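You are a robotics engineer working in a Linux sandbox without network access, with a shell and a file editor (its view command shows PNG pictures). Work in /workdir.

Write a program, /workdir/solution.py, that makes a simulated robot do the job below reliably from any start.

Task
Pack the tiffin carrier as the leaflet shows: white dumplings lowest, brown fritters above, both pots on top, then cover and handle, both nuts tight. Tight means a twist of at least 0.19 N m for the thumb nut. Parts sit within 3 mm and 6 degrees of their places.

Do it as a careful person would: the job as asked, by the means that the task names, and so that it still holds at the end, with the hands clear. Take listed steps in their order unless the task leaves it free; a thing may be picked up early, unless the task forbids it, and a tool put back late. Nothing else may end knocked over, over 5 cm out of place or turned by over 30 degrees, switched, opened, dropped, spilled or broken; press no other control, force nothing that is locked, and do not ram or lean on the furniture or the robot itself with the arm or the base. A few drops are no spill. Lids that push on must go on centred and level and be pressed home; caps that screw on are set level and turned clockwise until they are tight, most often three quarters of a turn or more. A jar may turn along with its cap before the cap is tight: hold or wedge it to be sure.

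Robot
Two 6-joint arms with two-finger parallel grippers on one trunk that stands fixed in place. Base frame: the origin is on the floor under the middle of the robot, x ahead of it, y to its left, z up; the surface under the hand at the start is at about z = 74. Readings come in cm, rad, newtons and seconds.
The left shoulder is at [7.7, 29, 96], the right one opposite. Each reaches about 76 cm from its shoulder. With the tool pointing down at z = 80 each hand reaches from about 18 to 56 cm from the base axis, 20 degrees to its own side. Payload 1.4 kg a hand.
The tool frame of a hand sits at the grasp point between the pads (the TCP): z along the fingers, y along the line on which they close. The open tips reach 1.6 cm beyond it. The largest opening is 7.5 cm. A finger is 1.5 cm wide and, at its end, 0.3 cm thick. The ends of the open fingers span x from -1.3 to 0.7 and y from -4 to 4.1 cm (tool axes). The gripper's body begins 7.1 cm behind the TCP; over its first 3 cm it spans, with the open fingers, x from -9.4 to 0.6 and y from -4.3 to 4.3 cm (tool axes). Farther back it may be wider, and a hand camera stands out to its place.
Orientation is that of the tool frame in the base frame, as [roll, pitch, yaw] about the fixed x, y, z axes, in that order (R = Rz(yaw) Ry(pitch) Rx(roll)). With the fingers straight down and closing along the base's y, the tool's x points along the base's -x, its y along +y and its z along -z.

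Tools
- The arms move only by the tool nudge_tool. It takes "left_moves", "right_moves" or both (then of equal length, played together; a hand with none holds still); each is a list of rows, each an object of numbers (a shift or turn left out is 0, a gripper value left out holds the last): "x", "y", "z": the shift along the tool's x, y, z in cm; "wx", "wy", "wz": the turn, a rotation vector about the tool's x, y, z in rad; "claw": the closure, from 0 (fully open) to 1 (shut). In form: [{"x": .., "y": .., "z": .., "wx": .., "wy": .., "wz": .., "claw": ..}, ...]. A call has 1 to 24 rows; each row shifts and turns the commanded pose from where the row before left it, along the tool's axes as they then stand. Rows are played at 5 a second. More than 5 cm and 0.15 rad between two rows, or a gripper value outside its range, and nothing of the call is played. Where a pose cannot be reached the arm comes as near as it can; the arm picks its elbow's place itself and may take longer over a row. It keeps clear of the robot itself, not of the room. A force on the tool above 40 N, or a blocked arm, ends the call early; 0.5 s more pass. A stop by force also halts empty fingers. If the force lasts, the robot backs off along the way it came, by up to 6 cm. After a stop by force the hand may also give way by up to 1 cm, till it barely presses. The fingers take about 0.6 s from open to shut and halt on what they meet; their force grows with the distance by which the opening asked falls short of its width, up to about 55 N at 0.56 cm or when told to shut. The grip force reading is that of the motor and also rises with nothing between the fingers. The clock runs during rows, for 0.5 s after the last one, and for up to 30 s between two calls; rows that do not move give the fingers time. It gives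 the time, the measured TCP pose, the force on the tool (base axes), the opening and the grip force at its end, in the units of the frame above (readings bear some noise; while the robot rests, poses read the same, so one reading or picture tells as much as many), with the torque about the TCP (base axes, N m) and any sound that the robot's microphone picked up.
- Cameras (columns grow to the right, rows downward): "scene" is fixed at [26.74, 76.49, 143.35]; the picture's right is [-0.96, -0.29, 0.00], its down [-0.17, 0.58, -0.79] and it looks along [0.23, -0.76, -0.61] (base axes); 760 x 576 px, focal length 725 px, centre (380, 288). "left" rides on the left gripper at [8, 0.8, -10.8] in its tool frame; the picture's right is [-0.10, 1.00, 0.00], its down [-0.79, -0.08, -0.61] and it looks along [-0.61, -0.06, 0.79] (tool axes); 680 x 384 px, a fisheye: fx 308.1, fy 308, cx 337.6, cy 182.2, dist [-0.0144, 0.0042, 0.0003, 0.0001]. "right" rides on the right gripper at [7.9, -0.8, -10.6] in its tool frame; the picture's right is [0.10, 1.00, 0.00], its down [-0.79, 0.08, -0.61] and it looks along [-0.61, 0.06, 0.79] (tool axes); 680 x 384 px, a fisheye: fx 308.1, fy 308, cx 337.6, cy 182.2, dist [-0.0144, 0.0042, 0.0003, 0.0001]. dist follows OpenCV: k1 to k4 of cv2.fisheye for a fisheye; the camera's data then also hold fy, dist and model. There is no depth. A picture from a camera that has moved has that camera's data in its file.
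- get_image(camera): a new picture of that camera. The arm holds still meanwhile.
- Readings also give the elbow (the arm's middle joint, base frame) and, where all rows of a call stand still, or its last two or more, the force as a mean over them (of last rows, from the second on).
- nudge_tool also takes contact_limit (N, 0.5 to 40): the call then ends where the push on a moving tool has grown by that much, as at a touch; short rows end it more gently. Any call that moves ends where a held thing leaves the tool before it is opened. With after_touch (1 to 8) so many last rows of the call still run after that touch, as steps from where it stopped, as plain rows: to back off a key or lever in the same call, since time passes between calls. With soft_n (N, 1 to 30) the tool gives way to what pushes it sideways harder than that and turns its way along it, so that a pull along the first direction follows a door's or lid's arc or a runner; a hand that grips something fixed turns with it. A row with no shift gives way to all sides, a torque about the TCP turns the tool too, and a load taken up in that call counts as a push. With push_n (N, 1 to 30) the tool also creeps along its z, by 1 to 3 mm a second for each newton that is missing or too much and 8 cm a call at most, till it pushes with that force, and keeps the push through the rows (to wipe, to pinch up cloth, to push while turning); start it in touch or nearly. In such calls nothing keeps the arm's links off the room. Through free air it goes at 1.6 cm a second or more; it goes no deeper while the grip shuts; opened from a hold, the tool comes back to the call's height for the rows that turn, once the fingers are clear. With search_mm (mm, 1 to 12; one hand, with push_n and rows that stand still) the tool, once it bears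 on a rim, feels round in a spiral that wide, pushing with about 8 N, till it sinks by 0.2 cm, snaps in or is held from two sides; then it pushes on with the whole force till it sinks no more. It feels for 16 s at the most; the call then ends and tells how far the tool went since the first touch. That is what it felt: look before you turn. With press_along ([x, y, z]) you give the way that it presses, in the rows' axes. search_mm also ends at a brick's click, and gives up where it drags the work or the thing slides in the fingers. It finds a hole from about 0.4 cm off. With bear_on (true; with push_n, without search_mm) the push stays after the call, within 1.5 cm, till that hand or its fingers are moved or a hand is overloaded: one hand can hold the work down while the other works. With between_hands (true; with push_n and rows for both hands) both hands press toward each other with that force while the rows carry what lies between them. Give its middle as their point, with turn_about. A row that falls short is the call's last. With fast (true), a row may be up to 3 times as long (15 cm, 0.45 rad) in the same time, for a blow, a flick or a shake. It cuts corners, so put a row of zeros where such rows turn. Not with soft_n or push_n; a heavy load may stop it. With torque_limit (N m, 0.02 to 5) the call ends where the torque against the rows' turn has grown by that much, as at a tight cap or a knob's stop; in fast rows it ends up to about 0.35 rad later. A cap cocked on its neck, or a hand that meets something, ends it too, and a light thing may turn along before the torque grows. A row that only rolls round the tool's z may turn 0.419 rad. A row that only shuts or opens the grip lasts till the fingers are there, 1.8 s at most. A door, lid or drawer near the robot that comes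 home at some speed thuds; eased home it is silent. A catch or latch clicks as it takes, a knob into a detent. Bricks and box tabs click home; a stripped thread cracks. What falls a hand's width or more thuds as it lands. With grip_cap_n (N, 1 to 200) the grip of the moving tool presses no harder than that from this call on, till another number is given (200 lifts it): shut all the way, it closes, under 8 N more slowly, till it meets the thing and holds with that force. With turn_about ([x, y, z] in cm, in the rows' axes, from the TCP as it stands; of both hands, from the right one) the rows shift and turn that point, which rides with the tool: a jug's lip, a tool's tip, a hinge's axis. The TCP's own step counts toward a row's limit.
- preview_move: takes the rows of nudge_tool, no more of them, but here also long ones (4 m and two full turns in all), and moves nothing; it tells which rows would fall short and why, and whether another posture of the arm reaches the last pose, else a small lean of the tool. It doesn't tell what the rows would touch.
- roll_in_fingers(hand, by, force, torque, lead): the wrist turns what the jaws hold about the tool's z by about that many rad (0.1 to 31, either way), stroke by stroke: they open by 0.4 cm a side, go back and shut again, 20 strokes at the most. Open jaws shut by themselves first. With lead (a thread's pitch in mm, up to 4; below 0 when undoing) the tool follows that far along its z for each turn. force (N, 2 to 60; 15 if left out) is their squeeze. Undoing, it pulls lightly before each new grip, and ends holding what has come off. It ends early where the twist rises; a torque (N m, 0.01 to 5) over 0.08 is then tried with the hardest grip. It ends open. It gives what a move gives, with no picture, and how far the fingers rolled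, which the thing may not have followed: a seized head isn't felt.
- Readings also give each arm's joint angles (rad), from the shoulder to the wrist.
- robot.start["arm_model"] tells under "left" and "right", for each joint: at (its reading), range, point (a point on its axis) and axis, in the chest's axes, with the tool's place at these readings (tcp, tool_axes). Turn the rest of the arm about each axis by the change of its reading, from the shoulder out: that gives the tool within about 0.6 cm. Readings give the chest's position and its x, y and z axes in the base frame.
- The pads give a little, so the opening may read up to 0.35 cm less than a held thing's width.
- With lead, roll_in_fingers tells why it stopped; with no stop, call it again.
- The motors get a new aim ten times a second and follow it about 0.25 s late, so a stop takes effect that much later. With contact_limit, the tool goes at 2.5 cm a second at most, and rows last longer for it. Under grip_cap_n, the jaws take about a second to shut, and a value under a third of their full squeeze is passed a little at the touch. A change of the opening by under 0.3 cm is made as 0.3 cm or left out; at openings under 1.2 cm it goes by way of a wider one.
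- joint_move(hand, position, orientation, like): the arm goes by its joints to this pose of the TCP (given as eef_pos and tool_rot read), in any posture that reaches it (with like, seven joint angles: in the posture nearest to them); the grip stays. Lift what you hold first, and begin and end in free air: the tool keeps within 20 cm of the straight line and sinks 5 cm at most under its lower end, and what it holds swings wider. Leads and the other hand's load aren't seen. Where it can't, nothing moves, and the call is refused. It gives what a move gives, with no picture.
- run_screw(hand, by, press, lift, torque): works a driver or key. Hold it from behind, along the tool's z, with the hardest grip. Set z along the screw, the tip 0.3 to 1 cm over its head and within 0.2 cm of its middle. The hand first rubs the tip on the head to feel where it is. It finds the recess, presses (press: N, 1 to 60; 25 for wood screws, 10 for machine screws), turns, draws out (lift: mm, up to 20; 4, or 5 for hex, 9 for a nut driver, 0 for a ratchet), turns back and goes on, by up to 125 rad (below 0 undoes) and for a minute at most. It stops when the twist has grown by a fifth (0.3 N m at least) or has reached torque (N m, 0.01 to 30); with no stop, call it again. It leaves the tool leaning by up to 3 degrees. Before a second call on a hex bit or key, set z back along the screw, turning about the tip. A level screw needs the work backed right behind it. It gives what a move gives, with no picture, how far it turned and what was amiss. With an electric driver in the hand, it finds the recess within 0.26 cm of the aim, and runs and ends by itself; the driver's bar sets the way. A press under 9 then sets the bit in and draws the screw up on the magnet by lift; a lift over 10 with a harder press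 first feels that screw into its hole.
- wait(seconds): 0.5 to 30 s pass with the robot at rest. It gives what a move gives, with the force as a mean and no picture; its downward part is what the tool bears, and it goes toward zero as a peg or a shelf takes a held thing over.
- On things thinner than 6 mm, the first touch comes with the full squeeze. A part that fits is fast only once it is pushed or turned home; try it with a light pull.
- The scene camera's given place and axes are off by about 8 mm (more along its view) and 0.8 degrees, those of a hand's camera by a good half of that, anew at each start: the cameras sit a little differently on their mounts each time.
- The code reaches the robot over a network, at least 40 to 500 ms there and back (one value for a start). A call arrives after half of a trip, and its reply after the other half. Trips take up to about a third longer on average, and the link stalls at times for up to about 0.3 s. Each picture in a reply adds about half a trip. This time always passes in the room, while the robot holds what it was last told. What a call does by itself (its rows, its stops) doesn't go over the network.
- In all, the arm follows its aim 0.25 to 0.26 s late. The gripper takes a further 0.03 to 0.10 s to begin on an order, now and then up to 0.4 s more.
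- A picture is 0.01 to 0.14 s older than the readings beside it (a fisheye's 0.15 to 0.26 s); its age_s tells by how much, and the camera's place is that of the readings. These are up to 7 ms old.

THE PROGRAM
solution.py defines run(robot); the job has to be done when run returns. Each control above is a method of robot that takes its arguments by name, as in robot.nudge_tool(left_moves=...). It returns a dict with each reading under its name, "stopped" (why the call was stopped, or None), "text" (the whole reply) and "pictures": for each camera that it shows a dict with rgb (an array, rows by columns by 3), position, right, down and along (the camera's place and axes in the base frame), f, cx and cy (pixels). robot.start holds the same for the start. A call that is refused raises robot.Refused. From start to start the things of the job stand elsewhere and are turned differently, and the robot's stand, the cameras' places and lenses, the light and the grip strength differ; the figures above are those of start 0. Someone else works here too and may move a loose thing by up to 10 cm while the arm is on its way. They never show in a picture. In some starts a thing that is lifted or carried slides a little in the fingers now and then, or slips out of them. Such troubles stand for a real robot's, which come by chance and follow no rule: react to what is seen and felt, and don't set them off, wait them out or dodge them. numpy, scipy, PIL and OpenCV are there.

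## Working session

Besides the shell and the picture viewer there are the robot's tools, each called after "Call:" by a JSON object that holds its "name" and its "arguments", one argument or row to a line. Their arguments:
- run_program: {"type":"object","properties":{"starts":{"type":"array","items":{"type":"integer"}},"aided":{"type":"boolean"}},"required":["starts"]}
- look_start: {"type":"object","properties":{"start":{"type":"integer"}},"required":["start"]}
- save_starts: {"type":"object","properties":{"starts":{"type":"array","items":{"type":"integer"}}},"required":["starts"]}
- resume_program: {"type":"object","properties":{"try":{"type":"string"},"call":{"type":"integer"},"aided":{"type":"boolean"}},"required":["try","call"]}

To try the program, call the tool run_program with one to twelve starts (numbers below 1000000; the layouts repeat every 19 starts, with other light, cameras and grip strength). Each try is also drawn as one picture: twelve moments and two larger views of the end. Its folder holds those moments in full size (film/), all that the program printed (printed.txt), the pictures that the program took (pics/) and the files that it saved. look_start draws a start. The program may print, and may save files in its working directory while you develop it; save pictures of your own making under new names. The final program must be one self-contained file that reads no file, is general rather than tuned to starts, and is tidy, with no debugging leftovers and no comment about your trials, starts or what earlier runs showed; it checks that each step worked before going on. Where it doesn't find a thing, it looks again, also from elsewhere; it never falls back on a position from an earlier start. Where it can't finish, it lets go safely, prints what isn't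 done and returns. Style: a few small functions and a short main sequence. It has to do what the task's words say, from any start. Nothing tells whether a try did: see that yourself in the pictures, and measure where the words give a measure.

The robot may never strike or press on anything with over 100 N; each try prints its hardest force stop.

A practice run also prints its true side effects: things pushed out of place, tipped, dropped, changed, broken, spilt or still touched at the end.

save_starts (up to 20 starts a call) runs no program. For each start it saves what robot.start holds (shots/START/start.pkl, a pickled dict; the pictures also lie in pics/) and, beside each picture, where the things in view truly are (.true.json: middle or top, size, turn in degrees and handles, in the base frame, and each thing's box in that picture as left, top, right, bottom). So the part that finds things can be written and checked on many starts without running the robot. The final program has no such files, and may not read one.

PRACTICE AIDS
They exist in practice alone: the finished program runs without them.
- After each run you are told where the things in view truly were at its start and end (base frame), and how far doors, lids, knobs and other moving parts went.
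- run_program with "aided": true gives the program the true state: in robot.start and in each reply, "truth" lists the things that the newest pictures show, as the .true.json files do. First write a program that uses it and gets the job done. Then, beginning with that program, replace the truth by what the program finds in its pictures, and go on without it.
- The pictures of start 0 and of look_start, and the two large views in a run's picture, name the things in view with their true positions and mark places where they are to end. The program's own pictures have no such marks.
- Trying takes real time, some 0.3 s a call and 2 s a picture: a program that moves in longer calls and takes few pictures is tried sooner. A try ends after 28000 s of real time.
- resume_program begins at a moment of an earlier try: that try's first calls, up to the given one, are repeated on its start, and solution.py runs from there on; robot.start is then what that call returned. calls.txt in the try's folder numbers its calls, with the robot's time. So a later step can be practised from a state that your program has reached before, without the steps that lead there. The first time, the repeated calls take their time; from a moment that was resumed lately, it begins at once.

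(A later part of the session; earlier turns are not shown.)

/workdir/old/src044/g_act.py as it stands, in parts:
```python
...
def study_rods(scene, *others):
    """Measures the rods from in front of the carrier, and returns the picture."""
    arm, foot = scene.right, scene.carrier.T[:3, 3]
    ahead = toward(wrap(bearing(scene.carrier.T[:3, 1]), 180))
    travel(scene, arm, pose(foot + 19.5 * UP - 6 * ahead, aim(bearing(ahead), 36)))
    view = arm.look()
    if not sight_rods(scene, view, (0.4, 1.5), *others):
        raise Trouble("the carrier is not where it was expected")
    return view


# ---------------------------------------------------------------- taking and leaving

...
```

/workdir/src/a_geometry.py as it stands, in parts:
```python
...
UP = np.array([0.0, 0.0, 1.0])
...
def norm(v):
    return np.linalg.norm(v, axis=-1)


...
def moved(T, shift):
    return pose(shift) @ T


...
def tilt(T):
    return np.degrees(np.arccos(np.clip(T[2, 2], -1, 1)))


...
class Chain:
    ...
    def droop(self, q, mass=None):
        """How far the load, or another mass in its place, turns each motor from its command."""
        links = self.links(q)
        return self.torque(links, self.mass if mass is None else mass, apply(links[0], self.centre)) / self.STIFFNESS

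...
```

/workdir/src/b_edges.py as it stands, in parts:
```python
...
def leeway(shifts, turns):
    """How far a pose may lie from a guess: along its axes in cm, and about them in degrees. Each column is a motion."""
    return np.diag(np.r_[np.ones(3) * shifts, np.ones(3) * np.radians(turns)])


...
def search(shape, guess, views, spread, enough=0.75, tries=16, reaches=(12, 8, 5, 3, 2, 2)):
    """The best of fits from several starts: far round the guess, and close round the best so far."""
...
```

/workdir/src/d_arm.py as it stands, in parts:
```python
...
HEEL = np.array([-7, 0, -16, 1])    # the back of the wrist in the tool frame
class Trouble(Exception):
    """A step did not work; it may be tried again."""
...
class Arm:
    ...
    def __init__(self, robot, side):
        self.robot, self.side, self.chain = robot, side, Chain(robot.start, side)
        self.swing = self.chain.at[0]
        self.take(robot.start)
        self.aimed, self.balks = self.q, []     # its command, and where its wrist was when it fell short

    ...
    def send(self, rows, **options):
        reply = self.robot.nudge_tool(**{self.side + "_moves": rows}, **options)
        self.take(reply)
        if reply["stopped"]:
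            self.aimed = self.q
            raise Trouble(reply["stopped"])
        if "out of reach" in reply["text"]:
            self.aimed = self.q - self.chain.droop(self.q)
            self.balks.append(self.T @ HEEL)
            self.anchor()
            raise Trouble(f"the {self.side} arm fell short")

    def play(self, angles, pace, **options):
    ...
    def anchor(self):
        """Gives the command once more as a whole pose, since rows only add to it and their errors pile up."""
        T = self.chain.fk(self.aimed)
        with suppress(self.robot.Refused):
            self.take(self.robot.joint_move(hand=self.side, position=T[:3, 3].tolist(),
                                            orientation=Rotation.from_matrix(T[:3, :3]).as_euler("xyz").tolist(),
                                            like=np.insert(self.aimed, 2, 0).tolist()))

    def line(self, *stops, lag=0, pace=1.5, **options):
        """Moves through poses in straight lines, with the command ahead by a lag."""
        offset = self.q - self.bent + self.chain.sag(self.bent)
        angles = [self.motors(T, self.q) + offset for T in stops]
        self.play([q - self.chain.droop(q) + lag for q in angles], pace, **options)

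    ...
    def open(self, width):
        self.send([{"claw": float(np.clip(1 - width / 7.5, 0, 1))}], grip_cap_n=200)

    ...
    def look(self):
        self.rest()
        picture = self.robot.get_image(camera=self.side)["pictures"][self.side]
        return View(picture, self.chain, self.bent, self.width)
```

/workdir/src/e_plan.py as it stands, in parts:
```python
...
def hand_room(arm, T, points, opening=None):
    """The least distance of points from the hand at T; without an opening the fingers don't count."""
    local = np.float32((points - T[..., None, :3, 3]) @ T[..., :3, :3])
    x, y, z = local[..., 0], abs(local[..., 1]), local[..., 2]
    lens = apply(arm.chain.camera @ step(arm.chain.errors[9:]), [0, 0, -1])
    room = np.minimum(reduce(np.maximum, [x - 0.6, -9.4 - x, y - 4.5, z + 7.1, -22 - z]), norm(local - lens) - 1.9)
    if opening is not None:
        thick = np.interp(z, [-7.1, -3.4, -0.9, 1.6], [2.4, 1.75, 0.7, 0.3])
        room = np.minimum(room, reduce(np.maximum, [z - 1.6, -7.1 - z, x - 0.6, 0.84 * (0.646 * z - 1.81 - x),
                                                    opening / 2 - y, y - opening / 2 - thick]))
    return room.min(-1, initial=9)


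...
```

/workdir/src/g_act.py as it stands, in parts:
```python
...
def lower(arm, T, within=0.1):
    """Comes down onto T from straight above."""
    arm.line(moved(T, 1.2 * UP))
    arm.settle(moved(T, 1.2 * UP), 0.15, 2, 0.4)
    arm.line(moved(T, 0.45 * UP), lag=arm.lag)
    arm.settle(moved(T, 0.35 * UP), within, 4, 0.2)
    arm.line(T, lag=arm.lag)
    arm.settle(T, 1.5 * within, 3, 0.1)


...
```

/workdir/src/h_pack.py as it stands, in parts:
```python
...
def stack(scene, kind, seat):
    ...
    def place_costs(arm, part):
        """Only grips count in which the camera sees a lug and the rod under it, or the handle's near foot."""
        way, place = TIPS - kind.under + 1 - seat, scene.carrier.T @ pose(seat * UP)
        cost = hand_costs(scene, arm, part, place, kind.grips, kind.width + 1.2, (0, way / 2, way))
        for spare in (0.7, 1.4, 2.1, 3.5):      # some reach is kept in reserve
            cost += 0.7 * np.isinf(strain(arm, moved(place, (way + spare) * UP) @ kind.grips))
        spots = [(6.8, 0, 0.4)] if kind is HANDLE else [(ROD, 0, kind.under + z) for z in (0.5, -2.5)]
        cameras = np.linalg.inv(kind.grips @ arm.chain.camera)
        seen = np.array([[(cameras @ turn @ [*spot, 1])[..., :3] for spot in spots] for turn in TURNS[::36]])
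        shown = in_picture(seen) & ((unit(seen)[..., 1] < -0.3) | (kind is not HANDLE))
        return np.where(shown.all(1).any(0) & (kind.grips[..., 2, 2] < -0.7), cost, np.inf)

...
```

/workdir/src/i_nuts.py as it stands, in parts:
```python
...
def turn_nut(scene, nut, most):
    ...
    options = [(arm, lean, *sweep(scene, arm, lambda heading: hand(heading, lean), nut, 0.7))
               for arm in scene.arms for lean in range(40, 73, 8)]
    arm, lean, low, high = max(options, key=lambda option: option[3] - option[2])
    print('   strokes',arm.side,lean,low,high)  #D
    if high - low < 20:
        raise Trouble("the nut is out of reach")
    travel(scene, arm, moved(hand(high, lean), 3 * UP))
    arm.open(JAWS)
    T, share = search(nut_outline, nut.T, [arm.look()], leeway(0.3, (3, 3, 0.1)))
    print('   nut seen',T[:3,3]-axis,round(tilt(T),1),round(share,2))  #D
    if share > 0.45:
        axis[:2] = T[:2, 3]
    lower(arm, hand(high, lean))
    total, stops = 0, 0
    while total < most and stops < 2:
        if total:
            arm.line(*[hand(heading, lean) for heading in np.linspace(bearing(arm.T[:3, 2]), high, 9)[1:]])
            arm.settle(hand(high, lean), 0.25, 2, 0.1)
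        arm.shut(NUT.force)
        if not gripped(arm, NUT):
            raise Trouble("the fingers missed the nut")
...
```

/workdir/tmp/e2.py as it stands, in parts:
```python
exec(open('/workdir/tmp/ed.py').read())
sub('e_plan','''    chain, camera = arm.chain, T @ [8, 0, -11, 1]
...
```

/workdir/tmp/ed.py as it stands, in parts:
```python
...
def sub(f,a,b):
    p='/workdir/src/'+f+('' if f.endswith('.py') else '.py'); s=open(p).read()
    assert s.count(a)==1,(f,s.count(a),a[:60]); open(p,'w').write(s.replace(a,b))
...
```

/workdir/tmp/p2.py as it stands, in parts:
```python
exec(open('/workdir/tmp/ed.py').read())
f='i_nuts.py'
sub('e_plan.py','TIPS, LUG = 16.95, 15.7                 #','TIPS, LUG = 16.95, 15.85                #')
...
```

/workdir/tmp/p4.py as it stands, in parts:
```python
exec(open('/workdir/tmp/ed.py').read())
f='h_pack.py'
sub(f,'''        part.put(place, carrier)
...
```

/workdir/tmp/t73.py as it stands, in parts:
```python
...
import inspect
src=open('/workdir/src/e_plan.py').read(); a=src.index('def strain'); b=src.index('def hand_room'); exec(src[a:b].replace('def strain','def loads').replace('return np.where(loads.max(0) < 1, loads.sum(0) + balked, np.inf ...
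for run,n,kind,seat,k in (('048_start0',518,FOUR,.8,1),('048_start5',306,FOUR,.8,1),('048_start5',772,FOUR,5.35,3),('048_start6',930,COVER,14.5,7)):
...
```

```bash
cd /workdir; cat > tmp/e1.py <<'EOF'
exec(open('/workdir/tmp/ed.py').read())
sub('h_pack.py','''        """Only grips count in which the camera sees a lug and the rod under it, or the handle's near foot."""''',
'''        """Only grips count in which the camera sees a lug and the rod under it, or the handle's near foot.
        It sees them poorly in flat grips, so these are a last resort."""''')
sub('h_pack.py','''        return np.where(shown.all(1).any(0) & (kind.grips[..., 2, 2] < -0.7), cost, np.inf)''',
'''        flat = kind.grips[..., 2, 2] + 0.7
        return np.where(shown.all(1).any(0) & (flat < 0.1), cost + (flat > 0) * (6 + 30 * flat), np.inf)''')
sub('e_plan.py','''    room = np.minimum(reduce(np.maximum, [x - 0.6, -9.4 - x, y - 4.5, z + 7.1, -22 - z]), norm(local - lens) - 1.9)
''','''    body = reduce(np.maximum, [x - 0.6, -9.4 - x, y - 4.5, z + 7.1, -22 - z])
    bracket = reduce(np.maximum, [x - 7.5, -x, y - 2, z + 11.8, -16 - z])
    room = reduce(np.minimum, [body, bracket, norm(local - lens) - 1.9])
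''')
sub('g_act.py','''    """Comes down onto T from straight above."""
    arm.line(moved(T, 1.2 * UP))
''','''    """Comes down onto T from straight above."""
    arm.line(moved(T, 1.2 * UP))
    if arm.T[2, 3] > T[2, 3] + 3.2:
        arm.balk("met something on its way down")
''')
sub('d_arm.py','''            self.aimed = self.q - self.chain.droop(self.q)
            self.balks.append(self.T @ HEEL)
            self.anchor()
            raise Trouble(f"the {self.side} arm fell short")
''','''            self.balk("fell short")

    def balk(self, reason):
        """Gives up a move, and notes the place as one to be shunned."""
        self.aimed = self.q - self.chain.droop(self.q)
        self.balks.append(self.T @ HEEL)
        self.anchor()
        raise Trouble(f"the {self.side} arm {reason}")
''')
sub('d_arm.py','and where its wrist was when it fell short','and where its wrist was when a move failed')
sub('i_nuts.py','''    T, share = search(nut_outline, nut.T, [arm.look()], leeway(0.3, (3, 3, 0.1)))
    print('   nut seen',T[:3,3]-axis,round(tilt(T),1),round(share,2))  #D
    if share > 0.45:
        axis[:2] = T[:2, 3]
''','''    view = arm.look()
    T, share = max((search(nut_outline, nut.T, [view], leeway(shift, (3, 3, 0.1))) for shift in (0.3, 0.7)),
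                   key=lambda found: found[1] - 0.1 * norm(found[0][:3, 3] - nut.T[:3, 3]))
    print('   nut seen',T[:3,3]-axis,round(tilt(T),1),round(share,2))  #D
    if share > 0.45:
        axis += np.clip(T[:3, 3] - nut.T[:3, 3], (-1.5, -1.5, -0.4), (1.5, 1.5, 0.1))
''')
EOF
python3 tmp/e1.py; cat src/a_geometry.py src/b_edges.py
```

```text
"""Packs the three-tier tiffin carrier. Lengths are in cm, in the robot's base frame."""
from collections import Counter
from contextlib import suppress
from functools import reduce
from itertools import product

import cv2
import numpy as np
from scipy.spatial import cKDTree
from scipy.spatial.transform import Rotation

UP = np.array([0.0, 0.0, 1.0])
ROD = 8.4                       # from the carrier's middle to each rod
BAR = np.array([0, 0, 4.77])    # the middle of the handle's bar


# ---------------------------------------------------------------- geometry

def rot(v):
    return cv2.Rodrigues(np.asarray(v, float))[0]


def rotvec(R):
    return Rotation.from_matrix(R).as_rotvec()


def norm(v):
    return np.linalg.norm(v, axis=-1)


def unit(v):
    return np.asarray(v, float) / (norm(v)[..., None] + 1e-12)


def pose(p=(0, 0, 0), R=np.eye(3)):
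    T = np.eye(4)
    T[:3, :3], T[:3, 3] = R, p
    return T


def inv(T):
    return pose(-T[:3, :3].T @ T[:3, 3], T[:3, :3].T)


def apply(T, p):
    return np.asarray(p, float) @ T[:3, :3].T + T[:3, 3]


def step(x):
    """The pose that a shift and a rotation vector stand for."""
    return pose(x[:3], rot(x[3:]))


def twist(T):
    return np.r_[T[:3, 3], rotvec(T[:3, :3])]


def moved(T, shift):
    return pose(shift) @ T


def squared_up(M):
    u, _, vt = np.linalg.svd(M)
    return u @ vt


def yawed(degrees):
    return rot(UP * np.radians(degrees))


def toward(degrees):
    return yawed(degrees)[:, 0]


def bearing(v):
    return np.degrees(np.arctan2(v[1], v[0]))


def wrap(degrees, period=360):
    return (degrees + period / 2) % period - period / 2


def tilt(T):
    return np.degrees(np.arccos(np.clip(T[2, 2], -1, 1)))


def aim(heading, lean, roll=0.0):
    """Tool axes: the fingers lean from straight down toward a heading and are then rolled."""
    return yawed(heading) @ rot([0, -np.radians(lean), 0]) @ np.diag([-1.0, 1, -1]) @ yawed(roll)


class Chain:
    """An arm's kinematics, with the errors that lie between its motors and its hand."""

    JOINTS = [0, 1, 3, 4, 5, 6]
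    FLEX = np.radians([0.04, 0.04, 0.04, 0.4, 0.4, 0.4])    # per N m
    PLAY = np.radians(0.1)
    STIFFNESS = np.array([80, 80, 80, 10, 10, 10.0])        # of the motors, N m per rad
    STRETCHED = np.radians(30)                              # the least bend of the elbow
    TIP = np.array([0.03, 0.05, -0.2])                      # the pads' middle in the tool frame

    def __init__(self, start, side):
        model = start["arm_model"][side]
        chest = pose(start["chest position"], squared_up(np.array(start["chest axes"]).T))
        self.at = np.array(model["at"])[self.JOINTS]
        self.limits = np.array(model["range"])[self.JOINTS]
        self.points = apply(chest, np.array(model["point"])[self.JOINTS])
        self.axes = unit(np.array(model["axis"])[self.JOINTS] @ chest[:3, :3].T)
        self.home = chest @ pose(model["tcp"], squared_up(np.array(model["tool_axes"]).T))
        self.base = self.points[0]
        self.camera = inv(read_pose(start, side)) @ camera_pose(start["pictures"][side])
        self.errors = np.zeros(15)      # joint offsets, shift of the base, camera mount
        self.level = np.eye(4)          # sets the arm's own frame upright on the table
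        self.white = np.full(3, 200.0)  # the colour of paper in its camera
        self.mass, self.centre = 0.0, np.zeros(3)   # of the load: kg, and its place in the tool frame

    def links(self, q):
        """The tool's pose, and a point on each joint's axis and its direction."""
        R, t, points, axes = np.eye(3), np.zeros(3), [], []
        for p, a, angle in zip(self.points, self.axes, q - self.at):
            points.append(R @ p + t)
            axes.append(R @ a)
            R = R @ rot(a * angle)
            t = points[-1] - R @ p
        return pose(t, R) @ self.home, np.array(points), np.array(axes)

    def fk(self, q):
        return self.links(q)[0]

    def limbs(self, q):
        """Points along the forearm and the wrist."""
        T, points, _ = self.links(q)
        return np.linspace(points[2:], np.r_[points[3:], [apply(T, [-4.4, 0, -12])]], 5).reshape(-1, 3)

    def ik(self, T, q=None):
        """The motor angles at which the tool reads T, or None."""
        if q is None:
            swing = np.radians(bearing(T[:3, 3] - self.base)) * self.axes[0][2]
            q = np.array([swing, 0.7, 1.2, 0.5, 1.57, 0.0])
        weight = np.array([1, 1, 1, 20, 20, 20.0])
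        for _ in range(30):
            now, points, axes = self.links(q)
            miss = weight * np.r_[T[:3, 3] - now[:3, 3], rotvec(T[:3, :3] @ now[:3, :3].T)]
            if np.abs(miss).max() < 0.003:
                return q
            J = np.c_[np.cross(axes, now[:3, 3] - points), axes].T * weight[:, None]
            change = np.linalg.solve(J.T @ J + 0.05 * np.eye(6), J.T @ miss)
            q = np.clip(q + change / max(1, np.abs(change).max() / 0.5), *self.limits.T)
        return None

    @staticmethod
    def torque(links, mass, place, last=5):
        """The torque of a weight on each joint."""
        return -0.0981 * mass * (np.cross(place - links[1], UP) * links[2]).sum(1) * (np.arange(6) <= last)

    def sag(self, q):
        """How far the arm's weight and its load bend each joint beyond its motor."""
        T, points, _ = links = self.links(q)
        weights = [(1.2, points[1:3].mean(0), 1), (1.0, points[2:4].mean(0), 2), (0.5, points[4], 3),
                   (0.9, apply(T, [-4, 0, -12])), (self.mass, apply(T, self.centre))]
        torque = sum(self.torque(links, *weight) for weight in weights)
        return self.FLEX * torque + self.PLAY * np.tanh(torque / 0.02)

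    def droop(self, q, mass=None):
        """How far the load, or another mass in its place, turns each motor from its command."""
        links = self.links(q)
        return self.torque(links, self.mass if mass is None else mass, apply(links[0], self.centre)) / self.STIFFNESS

    def flange(self, bent):
        return self.level @ moved(self.fk(bent + self.errors[:6]), self.errors[6:9])

    def hand(self, bent):
        """The true pose of the grasp point at these link angles."""
        return self.flange(bent) @ pose(Chain.TIP)

    def eye(self, bent):
        """The true pose of the hand's camera, and how it follows the joints and the errors."""
        T, points, axes = self.links(bent + self.errors[:6])
        T = T @ self.camera @ step(self.errors[9:])
        R = T[:3, :3]
        joints = np.c_[np.cross(axes, T[:3, 3] - points) @ R, axes @ R].T
        return self.level @ moved(T, self.errors[6:9]), np.c_[joints, np.r_[R.T, np.zeros((3, 3))], np.eye(6)]

    def motors(self, T, near=None):
        """The motor angles that bring the true grasp point to T, or None."""
        q = self.ik(moved(inv(self.level) @ T @ pose(-Chain.TIP), -self.errors[6:9]),
                    None if near is None else near + self.errors[:6])
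        if q is None:
            return None
        q = q - self.errors[:6]
        q = q - self.sag(q)
        return q if q[2] > self.STRETCHED and np.all((q > self.limits[:, 0]) & (q < self.limits[:, 1])) else None


def read_pose(reply, side):
    return pose(reply[side + "_eef_pos"], Rotation.from_euler("xyz", reply[side + "_tool_rot"]).as_matrix())


def camera_pose(picture):
    return pose(picture["position"], squared_up(np.array([picture[k] for k in ("right", "down", "along")]).T))


class View:
    """A picture of a hand's fisheye camera, and where it was taken from."""

    def __init__(self, picture, chain, bent, opening):
        self.rgb, self.chain, self.bent, self.opening = picture["rgb"], chain, bent, opening
        self.f, self.centre, self.k = picture["f"], np.array([picture["cx"], picture["cy"]]), picture["dist"]
        self.slack = np.zeros(6)
        self.update()
        self.mask = self.clear()
        lab = cv2.cvtColor(cv2.GaussianBlur(self.rgb.astype(np.float32) / 255, (0, 0), 0.6), cv2.COLOR_RGB2Lab)
        self.tones = np.dstack([lab[..., 0], 1.5 * cv2.GaussianBlur(lab[..., 1:], (0, 0), 0.6)])

    def update(self):
        self.T, self.jacobian = self.chain.eye(self.bent + self.slack)
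        self.hand = self.chain.hand(self.bent + self.slack)

    def bend(self, angle):
        k, s = self.k, angle * angle
        return angle * (1 + s * (k[0] + s * (k[1] + s * (k[2] + s * k[3]))))

    def lens(self, p):
        r = np.hypot(p[..., 0], p[..., 1]) + 1e-9
        return self.centre + p[..., :2] * (self.f * self.bend(np.arctan2(r, p[..., 2])) / r)[..., None]

    def pixel(self, p):
        return self.lens(apply(inv(self.T), p))

    def ray(self, pixel):
        d = (np.asarray(pixel, float) - self.centre) / self.f
        r = norm(d) + 1e-9
        angle = r
        for _ in range(4):
            angle = angle + r - self.bend(angle)
        d = np.concatenate([d * (np.sin(angle) / r)[..., None], np.cos(angle)[..., None]], -1)
        return d @ self.T[:3, :3].T

    def on_level(self, pixel, z):
        d = self.ray(pixel)
        return self.T[:3, 3] + d * ((z - self.T[2, 3]) / d[..., 2])[..., None]

    def clear(self):
        """Mask of the pixels that show the room, not the hand."""
        mask = np.zeros(self.rgb.shape[:2], np.uint8)
        cv2.circle(mask, tuple(self.centre.round().astype(int)), int(1.07 * self.f), 1, -1)
        y = self.opening / 2
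        solids = [[(0.7, s * (y - 0.1), 1.7), (0.7, s * (y + 0.4), 1.7), (-0.6, s * (y - 0.1), 1.7),
                   (0.7, s * (y + 2.3), -3.6), (0.7, s * (y + 2.3), -8), (-8, s * (y - 0.1), -8)] for s in (1, -1)]
        solids.append([(x, y, z) for x in (0.7, -2) for y in (-4.6, 0, 4.6) for z in (-4.8, -12)])
        for solid in solids:
            corners = self.pixel(apply(self.hand, solid))
            cv2.fillConvexPoly(mask, cv2.convexHull(corners.round().astype(np.int32)), 0)
        return mask


# ---------------------------------------------------------------- outlines of the things
# An outline has one row a point: place, tangent, and the sign of its edge (0: either way).

def ring(r, z, at=(0, 0), n=48, arc=(0, 360), sign=0):
    a = np.radians(arc[0] + (np.arange(n) + 0.5) / n * (arc[1] - arc[0]))
    out = np.c_[np.cos(a), np.sin(a), 0 * a]
    return np.c_[[*at, z] + r * out, np.cross(UP, out), np.full(n, sign)]


def stroke(a, b, n=4, sign=0):
    a, b = np.array(a, float), np.array(b, float)
    return np.c_[a + (np.arange(n)[:, None] + 0.5) / n * (b - a), np.tile(unit(b - a), (n, 1)), np.full(n, sign)]


def facing(outline, eye, slope=0.0):
    """The part of a level outline whose outer side, rising inward by a slope, is turned to the eye."""
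    normal = np.cross(outline[:, 3:6], UP) + slope * UP
    return outline[(normal * unit(eye - outline[:, :3])).sum(1) > 0.05]


def flanks(a, b, r, eye, n=4, sign=0):
    """The two edges of a round bar."""
    lines = np.r_[stroke(a, b, n, sign), stroke(b, a, n, sign)]
    sight = np.cross(lines[:, 3:6], eye - lines[:, :3])
    slant = np.minimum(r / norm(sight), 1)[:, None]
    lines[:, :3] += r * (np.sqrt(1 - slant ** 2) * unit(sight) + slant * unit(np.cross(sight, lines[:, 3:6])))
    return lines


def placed(T, shape, eye):
    """The outline of a thing that stands at T."""
    o = shape(apply(inv(T), eye))
    return np.c_[apply(T, o[:, :3]), o[:, 3:6] @ T[:3, :3].T, o[:, 6]]


def both(outline):
    """An outline, and the same turned half round."""
    return np.r_[outline, outline * [-1, -1, 1, -1, -1, 1, 1]]


def in_sight(points, eye, r, low, high, hollow=False):
    """Which points a cylinder round the z axis does not hide; one may look into a hollow one from above."""
    d = eye - points
    a, b, c = (d[:, :2] ** 2).sum(1), (points[:, :2] * d[:, :2]).sum(1), (points[:, :2] ** 2).sum(1) - r * r
    root = np.sqrt(np.maximum(b * b - a * c, 0))
    t = np.clip(np.array([-b - root, -b + root]) / a, 0, 1)
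    z = (points[:, 2] + t * d[:, 2])[int(hollow):]
    return (t[0] == t[1]) | (z.max(0) < low) | (z.min(0) > high)


def past(outline, eye, *cylinder):
    return outline[in_sight(outline[:, :3], eye, *cylinder)]


def lugs(z, half=1.1, end=9.52, corner=1.0):
    x = end - corner
    return both(np.r_[stroke([7.2, -half, z], [x, -half, z]), stroke([x, half, z], [7.2, half, z]),
                      ring(corner, z, (x, corner - half), 4, (-90, 0)), ring(corner, z, (x, half - corner), 4, (0, 90)),
                      stroke([end, -0.4, z], [end, 0.4, z], 2)])


def eyelets(top, low, eye):
    return np.r_[lugs(top), facing(lugs(low), eye), both(ring(0.38, top, (ROD, 0), 12))]


def clipped(outline):
    """A disc's edge without the stretches where its lugs join it."""
    return outline[abs(outline[:, 1]) > 1.5]


def tier_outline(eye):
    return np.r_[ring(6.76, 4.55, n=72), facing(ring(7.08, 4.36, n=72), eye, 1), facing(ring(7, 0.05, n=72), eye),
                 flanks([0, 0, 0.4], [0, 0, 4.2], 6.99, eye, 6), past(eyelets(3.72, 3.33, eye), eye, 7.05, 0, 4.55)]


def rods_outline(eye):
    return np.concatenate([flanks([x, 0, low], [x, 0, high], r, eye, n)
                           for x in (ROD, -ROD) for low, high, r, n in ((1, 15.6, 0.26, 36), (15.8, 16.7, 0.2, 4))])


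def carrier_outline(eye):
    return np.r_[clipped(ring(7.06, 0.6, n=72)), lugs(0.6, 1.27, 9.52, 0.8), rods_outline(eye)]


def cover_outline(eye):
    return np.r_[clipped(ring(7, 0.56, n=72)), facing(clipped(ring(7.03, 0.08, n=72)), eye), eyelets(0.4, 0, eye),
                 ring(1.035, 2.35, n=16), facing(ring(1.035, 1.28, n=16), eye), flanks([0, 0, 1.4], [0, 0, 2.2], 1.05, eye, 2)]


def handle_outline(eye):
    def feet(z):
        corners = [(6.8, 1.15), (6.8, 1.6), (3.6, 1.6), (3.6, -1.6), (6.8, -1.6), (6.8, -1.15)]
        return both(np.concatenate([stroke([*a, z], [*b, z], n) for a, b, n in zip(corners, corners[1:], (2, 5, 6, 5, 2))]))
    bow = [(4.57, 0.6), (4.38, 2.1), (4.19, 3.6), (3.93, 4.46), (3.1, 4.74)]
    bows = [flanks([s * a, 0, b], [s * c, 0, d], 0.38, eye, 3) for (a, b), (c, d) in zip(bow, bow[1:]) for s in (1, -1)]
    end = ring(0.74, 2.6 * np.sign(eye[0]), (BAR[2], 0), 12)[:, [2, 1, 0, 5, 4, 3, 6]]
    o = np.concatenate([eyelets(0.46, 0, eye), feet(0.41), facing(feet(0), eye), *bows])
    o = o[in_sight(np.roll(o[:, :3] - BAR, -1, 1), np.roll(eye - BAR, -1), 0.8, -2.6, 2.6)]
    return np.r_[o, end, flanks(BAR - [2.6, 0, 0], BAR + [2.6, 0, 0], 0.775, eye, 10)]


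def drum(r, low, high, eye, n=32):
    ends = [ring(r, z, n=n) if open_to_view else facing(ring(r, z, n=n), eye)
            for z, open_to_view in ((high, eye[2] > high), (low, eye[2] < low))]
    return np.concatenate(ends + [flanks([0, 0, low], [0, 0, high], r, eye, 2)])


def pot_outline(eye):
    return np.r_[drum(2.44, 2.7, 3.57, eye), facing(ring(2.35, 0.1, n=16), eye), flanks([0, 0, 0.2], [0, 0, 2.4], 2.35, eye)]


def nut_outline(eye):
    """Seen nearly edge on, its faces give no edges of their own."""
    above, below = np.array([eye[2] - 1.7, 0.58 - eye[2]]) > 0.2 * norm(eye[:2])
    top, middle, bottom = (ring(r, z, n=n) if whole else facing(ring(r, z, n=n), eye)
                           for r, z, n, whole in ((1.31, 1.7, 32, above), (1.31, 0.58, 32, below), (0.785, 0, 20, below)))
    inner = np.r_[bottom, flanks([0, 0, 0.03], [0, 0, 0.48], 0.785, eye, 5), ring(0.28, 1.71 * above, n=8 * (above | below))]
    return np.r_[top, middle, flanks([0, 0, 0.58], [0, 0, 1.7], 1.31, eye, 3), past(inner, eye, 1.31, 0.58, 1.7)]


def ball_outline(eye):
    sight = eye - [0, 0, 1.65]
    slant = 1.77 / norm(sight)
    R = Rotation.align_vectors([sight], [UP])[0].as_matrix()
    o = ring(1.77 * np.sqrt(1 - slant ** 2), 1.77 * slant, n=40)
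    return np.c_[o[:, :3] @ R.T + [0, 0, 1.65], o[:, 3:6] @ R.T, o[:, 6]]


# ---------------------------------------------------------------- fitting outlines to edges

def sample(image, pixel):
    flat = pixel.reshape(-1, pixel.shape[-2], 2).astype(np.float32)
    return cv2.remap(image, flat, None, cv2.INTER_LINEAR).reshape(pixel.shape[:-1] + image.shape[2:])


def edges(view, points, tangents, signs, reach):
    """For points of an outline: pixel, normal, offset of the best edge along it, and its strength.

    A sign of +1 asks for an edge that is brighter on the outline's left side, seen from the camera."""
    at = view.pixel(points)
    along = unit(view.pixel(points + 0.01 * tangents) - at)
    normal = np.c_[along[:, 1], -along[:, 0]]
    steps = np.arange(-reach - 1, reach + 1.01, 0.5)
    line = at[:, None] + steps[:, None] * normal[:, None]
    profile = sum(sample(view.tones, line + k * along[:, None]) for k in (-1, 0, 1)) / 3
    slope = profile[:, 2:] - profile[:, :-2]
    power = np.where(signs[:, None] == 0, norm(slope), np.maximum(0, slope[..., 0] * signs[:, None]))
    middle, offsets = power[:, 1:-1], steps[2:-2]
    peaks = (middle >= power[:, :-2]) & (middle >= power[:, 2:])
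    best = (peaks * np.sqrt(middle) * np.exp(-(offsets / reach) ** 2)).argmax(1)
    a, b, c = (power[np.arange(len(at)), best + k] for k in (0, 1, 2))
    offset = offsets[best] + 0.5 * np.clip((a - c) / (2 * (a - 2 * b + c) - 1e-6), -0.5, 0.5)
    return at, normal, offset, b * peaks[np.arange(len(at)), best]


def trace(shape, T, view, reach):
    """Offsets of the edges near an outline at T, their strengths, and how they follow the pose."""
    o = shape(apply(inv(T), view.T[:3, 3]))
    if not len(o):
        return np.zeros(0), np.zeros(0), np.zeros((0, 6))
    points = apply(T, o[:, :3])
    at, normal, offset, strength = edges(view, points, o[:, 3:6] @ T[:3, :3].T, o[:, 6], reach)
    slope = np.stack([((view.pixel(points + 1e-3 * e) - at) * normal).sum(1) / 1e-3 for e in T[:3, :3].T], 1)
    shown = sample(view.mask, at[None])[0] == 1
    return offset[shown], strength[shown], np.c_[slope, np.cross(o[:, :3], slope)][shown]


def leeway(shifts, turns):
    """How far a pose may lie from a guess: along its axes in cm, and about them in degrees. Each column is a motion."""
    return np.diag(np.r_[np.ones(3) * shifts, np.ones(3) * np.radians(turns)])


def hinge(point, axis, degrees):
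    """The motion of turning about an axis through a point."""
    return np.radians(degrees) * np.r_[np.cross(point, axis), axis]


def fit(shape, guess, views, spread, reaches=(8, 5, 3, 2, 2), start=None):
    """The pose near a guess that lays an outline on the views' edges, and the share of it that finds one."""
    T, prior = guess if start is None else start, np.linalg.inv(spread @ spread.T)
    for reach in reaches:
        offset, strength, J = map(np.concatenate, zip(*(trace(shape, T, view, reach) for view in views)))
        x, away = np.zeros(6), twist(inv(guess) @ T)
        for _ in range(6):
            weight = np.clip(strength / 4 - 0.3, 0, 1) / (1 + ((offset - J @ x) / (0.3 * reach)) ** 2) * 4 / reach ** 2
            x = np.linalg.solve(J.T @ (J * weight[:, None]) + prior, J.T @ (weight * offset) - prior @ away)
        T = T @ step(x)
    return T, ((abs(offset - J @ x) < 1) & (strength > 2.5)).sum() / max(len(offset), 20)


def search(shape, guess, views, spread, enough=0.75, tries=16, reaches=(12, 8, 5, 3, 2, 2)):
    """The best of fits from several starts: far round the guess, and close round the best so far."""
    found, dice = fit(shape, guess, views, spread, reaches), np.random.default_rng(0)
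    for k in range(1, tries):
        if found[1] > enough:
            break
        away = spread @ dice.normal(size=spread.shape[1])
        start = found[0] @ step(0.4 * away) if k % 3 == 0 else guess @ step(away)
        found = max(found, fit(shape, guess, views, spread, reaches[2 * (k % 3 != 1):], start), key=lambda f: f[1])
    return found


def support(shape, T, views):
    """How clear the edges along an outline are."""
    offset, strength, _ = map(np.concatenate, zip(*(trace(shape, T, view, 2) for view in views)))
    return ((abs(offset) < 1) * np.minimum(strength / 8, 1)).sum() / max(len(offset), 20)


def by_lugs(shape, T, views, span):
    """Turns a round part by up to so many degrees, to where its lugs fit best."""
    def ends(eye):
        o = shape(eye)
        return o[norm(o[:, :2]) > 7.3]

    turns = {a: fit(ends, T @ pose(R=yawed(a)), views, leeway(0.04, (0.2, 0.2, 1)), (5, 3, 2))[0]
             for a in range(-span, span + 1, 2)}
    turn = max(turns, key=lambda a: support(ends, turns[a], views) - 0.05 * abs(a) / span)
    return fit(shape, turns[turn], views, leeway(0.1, 1), (3, 2, 2))
```

```bash
cd /workdir; cat src/f_find.py; wc -l src/*
```

```text
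# ---------------------------------------------------------------- finding the things

def from_above(views, z, feature, glare=1.0):
    """A feature of the pictures, mapped onto a level. Near and steep views count most."""
    points = np.dstack([GRID, np.full(GRID.shape[:2], z, np.float32)])
    total, weights = 0, 1e-4
    for view in [view for view in views if view.T[2, 2] < -0.4]:
        pixel, sight = view.pixel(points).astype(np.float32), (view.T[:3, 3] - points).astype(np.float32)
        rgb, shown = cv2.remap(view.rgb, pixel, None, cv2.INTER_LINEAR), cv2.remap(view.mask, pixel, None, cv2.INTER_NEAREST)
        weight = shown * (30 * sight[..., 2] / (sight ** 2).sum(-1)) ** 4 * np.where(rgb[..., 1] > 245, glare, 1)
        total, weights = total + weight[..., None] * feature(np.log(rgb / view.chain.white + 0.03)), weights + weight
    return np.float32(total / weights[..., None])


def grain(logs):
    """How clear an edge is at each place, as a vector at twice the angle of its normal."""
    dx, dy = (cv2.Sobel(logs, -1, *order) for order in ((0, 1), (1, 0)))
    xx, yy, xy = (cv2.GaussianBlur(p.sum(-1), (0, 0), 0.8) for p in (dx * dx, dy * dy, dx * dy))
    return np.dstack([xx - yy, 2 * xy]) / (xx + yy + 0.3)[..., None]


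def by_edges(views, kind, level):
    """How well a thing's level edges match at each place, and at which yaw."""
    z = 0.45 if kind is HANDLE else kind.height
    o = kind.outline(np.array([0, 1, 99.0]))
    o = o[(abs(o[:, 2] - z) < 0.3) & (abs(o[:, 5]) < 0.1) & (norm(o[:, :2]) > 3)]
    field, scores = from_above(views, level + z, grain), []
    yaws = np.arange(0, 180, 6 if kind is HANDLE else 30)
    for yaw in yaws:
        cells = tuple((o[:, :3] @ yawed(yaw)[:2].T / CELL + 40.5).astype(int).T)
        angle, kernel = 2 * np.radians(bearing(o[:, 3:6].T) + yaw + 90), np.zeros((81, 81, 2), np.float32)
        np.add.at(kernel, cells, np.c_[np.cos(angle), np.sin(angle)] / len(o))
        scores.append(sum(cv2.filter2D(field[..., k], -1, cv2.GaussianBlur(kernel[..., k], (0, 0), 1)) for k in (0, 1)))
    return np.max(scores, 0), yaws[np.argmax(scores, 0)]


def coloured(views, z, low, high, glare=0.03):
    """How much of each place has a colour within bounds of log(red/green) and log(green/blue)."""
    def likeness(logs):
        colour = -np.diff(logs)
        return np.clip(0.5 + np.minimum(colour - low, high - colour).min(-1, keepdims=True) / 0.06, 0, 1)
    return from_above(views, z, likeness, glare)[..., 0]


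def by_colour(views, kind, level):
    """How much each place looks like a spot of a thing's colour and size."""
    z, low, high = kind.spot
    away = norm(np.dstack(np.mgrid[-16:17, -16:17])) * CELL / kind.radius
    spot, rim = away < 0.9, (away > 1.2) & (away < 1.6)
    likeness = coloured(views, level + z, low, high, 1 if kind is DUMPLING else 0.03)
    score = cv2.filter2D(likeness, -1, spot / spot.sum() - rim / rim.sum())
    return score, 0 * score


def floor_map(views):
    """The height of the table, its two boards and the tray at each place."""
    floor, table = np.full(GRID.shape[:2], TABLE), coloured(views, TRAY, (-0.3, -0.02), (-0.1, 0.2))
    offsets, yaws = np.dstack(np.mgrid[-90:91, -90:91]) * CELL, np.arange(-18, 19, 1.5)

    def inside(points, yaw, half):
        return np.clip((half - abs(points @ yawed(yaw)[:2, :2])).min(-1) / CELL + 0.5, 0, 1)

    for count, top, half, colour in ((2, BOARD, (15, 14.3), [(0.1, -0.03), (0.34, 0.2)]),
                                     (1, TRAY, (6.5, 13), [(-0.5, 0.25), (-0.12, 0.9)])):
        field = coloured(views, top, *colour) - table
        score = np.array([cv2.filter2D(field, -1, inside(offsets, yaw, half)) for yaw in yaws])
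        for _ in range(count):
            k, *cell = best(-score)
            points = GRID - GRID[tuple(cell)]
            floor[inside(points, yaws[k], half) > 0.5] = BOARD
            floor[inside(points, yaws[k], np.array(half) - 0.7) > 0.5] = top
            score[:, norm(points) < 35] = -np.inf
    return floor


def nearest(views, point, count=5):
    """The views that show a point best."""
    def worth(view):
        sight = view.T[:3, 3] - point
        around = view.pixel(point + ring(1.5, 0, n=8)[:, :3])
        return sample(view.mask, around[None]).mean() * np.sqrt(max(unit(sight)[2], 0)) / norm(sight)
    views = sorted(views, key=worth, reverse=True)[:count]
    return [view for view in views if worth(view) >= 0.55 * worth(views[0])]


def size_up(kind, guess, views):
    """The pose of a thing that lies near a guess in any attitude, and the share of its outline that fits."""
    middle = pose(kind.height / 2 * UP)
    centre = (guess @ middle)[:3, 3]
    views = nearest(views, centre)
    spread = leeway(0.7, (3, 3, 5) if kind.lugged else 0.1 if kind.soft else (12, 12, 0.1))
    T, share = search(kind.outline, guess, views, spread, tries=5)
    for lean in kind.leans:
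        for heading in range(0, 360, 45 if lean < 180 else 120) if share < 0.8 or kind is NUT else ():
            R = rot(np.radians(lean) * toward(heading)) @ guess[:3, :3]
            for back in (0, 2) if kind is POT and lean == 90 else (0,):     # a lying pot is spotted by its lid
                start = pose(centre - back * R[:, 2], R) @ inv(middle)
                T, share = max((T, share), search(kind.outline, start, views, spread, tries=2), key=lambda f: f[1])
    return by_lugs(kind.outline, T, views, 90) if kind.radius == 7 and share > 0.3 else (T, share)


def wells_outline(kind, eye):
    return past(np.concatenate([ring(RINGS[kind], 1, well[:2], 20) for well in WELLS[kind]]),
                eye, 6.9, 0, 4.55, True)


def sightings(views, kind, count, level=BOARD, doubts=None):
    """Things that the views show at the likeliest places for a kind, each with its merit; poor fits go to doubts."""
    score, yaw = (by_colour if kind.spot else by_edges)(views, kind, level)
    for _ in range(count):
        cell = best(-score)
        if score[cell] < (0.06 if kind is POT else 0.2):
            break
        T, share = size_up(kind, pose([*GRID[cell], level], yawed(yaw[cell])), views)
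        print('   seen',kind.name,GRID[cell],round(score[cell],2),T[:3,3],round(tilt(T)),round(share,2))  #D
        if share > (0.5 if kind in WELLS else 0.58):
            kinds = [kind] if kind not in WELLS else WELLS
            sort = max(kinds, key=lambda k: k not in WELLS or support(lambda eye: wells_outline(k, eye), T,
                                                                       nearest(views, T[:3, 3])))
            yield share + score[cell] * (1 if kind.spot else 0.5), Thing(sort, T)
        elif share > 0.3 and doubts is not None and kind not in WELLS:
            doubts.append(Thing(kind, T))
        score[norm(GRID - GRID[cell]) < 1.4 * kind.radius] = 0


def take_stock(scene, views):
    """Finds all things that are not yet packed."""
    scene.things = [t for t in scene.things if t.holder or t is scene.carrier]
    seen, scene.doubts = [], []
    for kinds in (FOUR, TWO), (COVER,), (HANDLE,), (DUMPLING,), (FRITTER,), (POT,), (NUT,):
        wanted = sum(scene.missing(kind) for kind in kinds)
        if wanted:
            seen += sightings(views, kinds[0], wanted + 3, BOARD, scene.doubts)
    for _, new in sorted(seen, key=lambda found: -found[0]):
        if scene.is_new(new):
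            scene.things.append(new)


def vacancy(tier, well, views):
    """How clearly the far side of a well shows, which a thing in it would hide."""
    def clarity(r, z):
        def arc(eye):
            away = bearing(well - eye)
            return past(ring(r, z, well[:2], 20, (away - 40, away + 40)), eye, 6.9, 0, 4.6, True)
        return support(arc, fit(arc, tier.T, views, leeway((0.08, 0.08, 0.05), 0.01), (3, 2))[0], views)
    return (clarity(RINGS[tier.kind] - 0.25, well[2]) + clarity(RINGS[tier.kind], 1)) / 2


def contents(tier, kind, views, places):
    """The things of a kind that lie in a tier near some places, the clearest first."""
    def outline(eye):
        o = kind.outline(eye)
        return o[in_sight(o[:, :3] + place, eye + place, 7, 0, 4.7, True) & (o[:, 2] > 1.2 * kind.soft)]

    wells, found, kept = WELLS[tier.kind], [], []
    vacancies = np.array([vacancy(tier, well, views) for well in wells])
    for place in places:
        spread = leeway((0.3, 0.3, 0.01), 0.1) if kind.soft else leeway((0.4, 0.4, 0.1), (5, 5, 0.1))
        T = search(outline, tier.T @ pose(place), views, spread, 0.6, 4, (6, 4, 3, 2, 2))[0]
        place = apply(inv(tier.T), T[:3, 3])
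        doubt = max(vacancies[norm(wells - place) < 1.9], default=0.45)
        if norm(place[:2]) < 7.1 - kind.radius:
            found.append((support(outline, T, views) - max(doubt, 0.25), Thing(kind, T)))
    for merit, thing in sorted(found, key=lambda f: -f[0]):
        if merit > 0.15 and all(norm(thing.middle - other.middle) > 1.8 * kind.radius for other in kept):
            print('   inside',apply(inv(tier.T),thing.T[:3,3]),round(tilt(inv(tier.T)@thing.T),1),round(merit,2),vacancies)  #D
            kept.append(thing)
    return kept


def find_carrier(scene, views):
    """Finds the carrier again by the topmost part on it."""
    carrier, top = scene.carrier, scene.stack()[-1]
    seen = [thing.T for _, thing in sightings(views, top.kind, 4, top.T[2, 3])]
    T = min((T for T in seen if abs(T[2, 3] - top.T[2, 3]) < 0.8), key=lambda T: norm(T[:3, 3] - top.T[:3, 3]), default=None)
    if T is not None and norm(T[:3, 3] - top.T[:3, 3]) < 12.5:
        turn = wrap(bearing(T[:3, 0]) - bearing(carrier.T[:3, 0]), 180)
        carrier.put(pose([*T[:2, 3], TABLE], yawed(turn) @ carrier.T[:3, :3]))
   254 src/a_geometry.py
   220 src/b_edges.py
   116 src/c_calib.py
   158 src/d_arm.py
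   292 src/e_plan.py
   180 src/f_find.py
   429 src/g_act.py
   218 src/h_pack.py
   199 src/i_nuts.py
    67 src/m_main.py
    72 src/z_exp.py
  2205 total
```

```bash
cd /workdir; cat > tmp/final.sh <<'EOF'
#!/bin/bash
cd /workdir; cat src/[a-y]_*.py | grep -v '#D$' > solution.py; python3 -m py_compile solution.py; rm -rf __pycache__; python3 -m pyflakes solution.py 2>/dev/null | head; wc -l solution.py
EOF
bash tmp/final.sh; python3 - <<'EOF'
import ast,re
s=open('/workdir/solution.py').read(); t=ast.parse(s)
names=[n.name for n in ast.walk(t) if isinstance(n,(ast.FunctionDef,ast.ClassDef))]+[x.id for n in t.body if isinstance(n,ast.Assign) for g in n.targets for x in ast.walk(g) if isinstance(x,ast.Name)]
print([n for n in names if len(re.findall(r'\b'+n+r'\b',s))<2])
print([(i+1,len(l)) for i,l in enumerate(s.split('\n')) if len(l)>125])
print([l for l in s.split('\n') if 'print(' in l])
EOF
cat src/c_calib.py
```

```text
2103 solution.py
['on_level']
[(343, 127), (777, 126), (1015, 130), (1295, 127), (1463, 126), (1557, 126), (1810, 126), (1819, 127), (1957, 129)]
['            print(f"Trouble with {name}: {trouble}.")', '    print("Not done: " + ", ".join(step[0] for step in steps) + "." if steps else "The carrier is packed.")']


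# ---------------------------------------------------------------- calibration on the leaflet

class Landmarks:
    """Points of the leaflet's print. They tell where a hand's camera truly is."""

    SLACK = np.radians([0.06, 0.04, 0.04, 0.08, 0.12, 0.12])
    ERRORS = np.r_[np.radians([0.3, 0.5, 0.7, 3, 2, 3]), [1.2] * 3, [0.8] * 3, np.radians([0.6] * 3)]
    CELL = 0.12

    def __init__(self):
        slope = np.array([0.5, 0, 0.866])       # the leaflet leans back, somewhere behind the carrier
        self.sheet = pose([69, 24, 74] - 3 * slope, np.c_[[0, -1, 0], slope, np.cross([0, -1, 0], slope)])
        self.sift = cv2.SIFT_create(contrastThreshold=0.02)
        self.flat, self.looks, self.points = np.zeros((0, 2)), np.zeros((0, 128), np.float32), np.zeros((0, 3))
        self.seen = []      # view, indices of points, pixels

    def features(self, view):
        """Places on the sheet, pixels and descriptors, from the picture as seen square on."""
        u, v = np.meshgrid(np.arange(0, 68, self.CELL), np.arange(0, 38, self.CELL))
        pixel = view.pixel(apply(self.sheet, np.stack([u, v, 0 * u], -1))).astype(np.float32)
        image = cv2.remap(cv2.cvtColor(view.rgb, cv2.COLOR_RGB2GRAY), pixel, None, cv2.INTER_CUBIC)
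        clear = cv2.remap(view.clear(), pixel, None, cv2.INTER_NEAREST)
        keys = list({k.pt: k for k in self.sift.detect(image, cv2.erode(clear, np.ones((7, 7))))
                     if k.size < 14}.values())
        for k in keys:
            k.angle = 0
        keys, looks = self.sift.compute(image, keys)
        flat = (np.array([k.pt for k in keys]).reshape(-1, 2) - 0.25) * self.CELL
        return flat, view.pixel(apply(self.sheet, np.c_[flat, 0 * flat[:, 0]])), looks

    def distances(self, looks):
        squares = (looks ** 2).sum(1)[:, None] + (self.looks ** 2).sum(1) - 2 * looks @ self.looks.T
        return np.sqrt(np.maximum(squares, 0))

    def link(self, view, flat, pixel, looks):
        """Ties a view's features to those of the views before it."""
        new = np.ones(len(flat), bool)
        if self.seen:
            far = self.distances(looks)
            best = far.argmin(1)
            rival = np.where(norm(self.flat[best][:, None] - self.flat) < 0.4, 1e4, far).min(1)
            good = np.flatnonzero((far.min(1) < np.minimum(230, 0.8 * rival))
                                  & (far.argmin(0)[best] == np.arange(len(flat))))
            H, kept = cv2.findHomography(flat[good], self.flat[best[good]], cv2.RANSAC, 0.25) \
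                if len(good) >= 12 else (None, None)
            if H is None or kept.sum() < 12:
                return
            good = good[kept.ravel() > 0]
            self.seen.append((view, best[good], pixel[good]))
            flat, new[good] = cv2.perspectiveTransform(flat[None], H)[0], False
        if len(self.flat) < 2500:
            self.seen.append((view, len(self.flat) + np.arange(new.sum()), pixel[new]))
            self.flat, self.looks = np.r_[self.flat, flat[new]], np.r_[self.looks, looks[new]]

    def learn(self, views):
        found = [(v, *self.features(v)) for v in views]
        for view, flat, pixel, looks in sorted(found, key=lambda f: -len(f[1])):
            if len(flat) >= 20:
                self.link(view, flat, pixel, looks)
        if len(self.seen) < len(views):
            raise Trouble("the leaflet was not seen well enough")
        keep = np.bincount(np.concatenate([i for _, i, _ in self.seen])) >= 3
        self.seen = [(v, (np.cumsum(keep) - 1)[i[keep[i]]], p[keep[i]]) for v, i, p in self.seen]
        self.looks, self.flat = self.looks[keep], self.flat[keep]
        self.points = apply(self.sheet, np.c_[self.flat, 0 * self.flat[:, 0]])

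    @staticmethod
    def misses(view, points, pixel, reach):
        """Weighted pixel errors, and how they follow the camera's pose and the points."""
        local = apply(inv(view.T), points)
        at = view.lens(local)
        D = np.stack([(view.lens(local + 1e-4 * e) - at) / 1e-4 for e in np.eye(3)], -1)
        weight = 1 / np.sqrt(1 + (norm(pixel - at) / reach) ** 2)[:, None] / 0.5
        D = D * weight[..., None]
        return (pixel - at) * weight, np.concatenate([-D, np.cross(D, local[:, None])], -1), D @ view.T[:3, :3].T

    def adjust(self, views, reaches):
        """Bundle adjustment of the arms' errors, each view's slack and the points."""
        chains = list({id(v.chain): v.chain for v in views}.values())
        first = 15 * len(chains)
        prior = np.r_[np.tile(self.ERRORS, len(chains)), np.tile(self.SLACK, len(views))] ** -2.0
        for reach in reaches:
            x = np.concatenate([c.errors for c in chains] + [v.slack for v in views])
            A, a = np.diag(prior), -prior * x
            B = np.zeros((len(x), len(self.points), 3))
            C, c = np.tile(np.eye(3) * 2e-4 * reach, (len(self.points), 1, 1)), np.zeros((len(self.points), 3))
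            for view, i, pixel in self.seen:
                miss, by_pose, by_point = self.misses(view, self.points[i], pixel, reach)
                J = by_pose @ np.c_[view.jacobian, view.jacobian[:, :6]]
                own = np.r_[15 * chains.index(view.chain) + np.arange(15),
                            first + 6 * views.index(view) + np.arange(6)]
                A[np.ix_(own, own)] += np.einsum("nij,nik->jk", J, J)
                a[own] += np.einsum("nij,ni->j", J, miss)
                B[np.ix_(own, i)] += np.einsum("nij,nik->jnk", J, by_point)
                C[i] += np.einsum("nij,nik->njk", by_point, by_point)
                c[i] += np.einsum("nij,ni->nj", by_point, miss)
            C = np.linalg.inv(C)
            BC = np.einsum("apk,pkl->apl", B, C).reshape(len(x), -1)
            change = np.linalg.solve(A - BC @ B.reshape(len(x), -1).T, a - BC @ c.ravel())
            self.points += np.einsum("pkl,pl->pk", C, c - np.einsum("apk,a->pk", B, change))
            x += change
            for k, chain in enumerate(chains):
                chain.errors = x[15 * k:15 * k + 15]
            for k, view in enumerate(views):
                view.slack = x[first + 6 * k:first + 6 * k + 6]
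                view.update()

    def paper(self, chain):
        """The colour of the leaflet's paper in an arm's camera."""
        tones = [sample(view.rgb, pixel[None] + [0, 5])[0] for view, _, pixel in self.seen
                 if view.chain is chain and len(pixel) > 30]
        if not tones:
            raise Trouble("the leaflet was not seen well enough")
        return np.float32(np.median([np.median(t[t.sum(1) >= np.percentile(t.sum(1), 70)], 0) for t in tones], 0))
```

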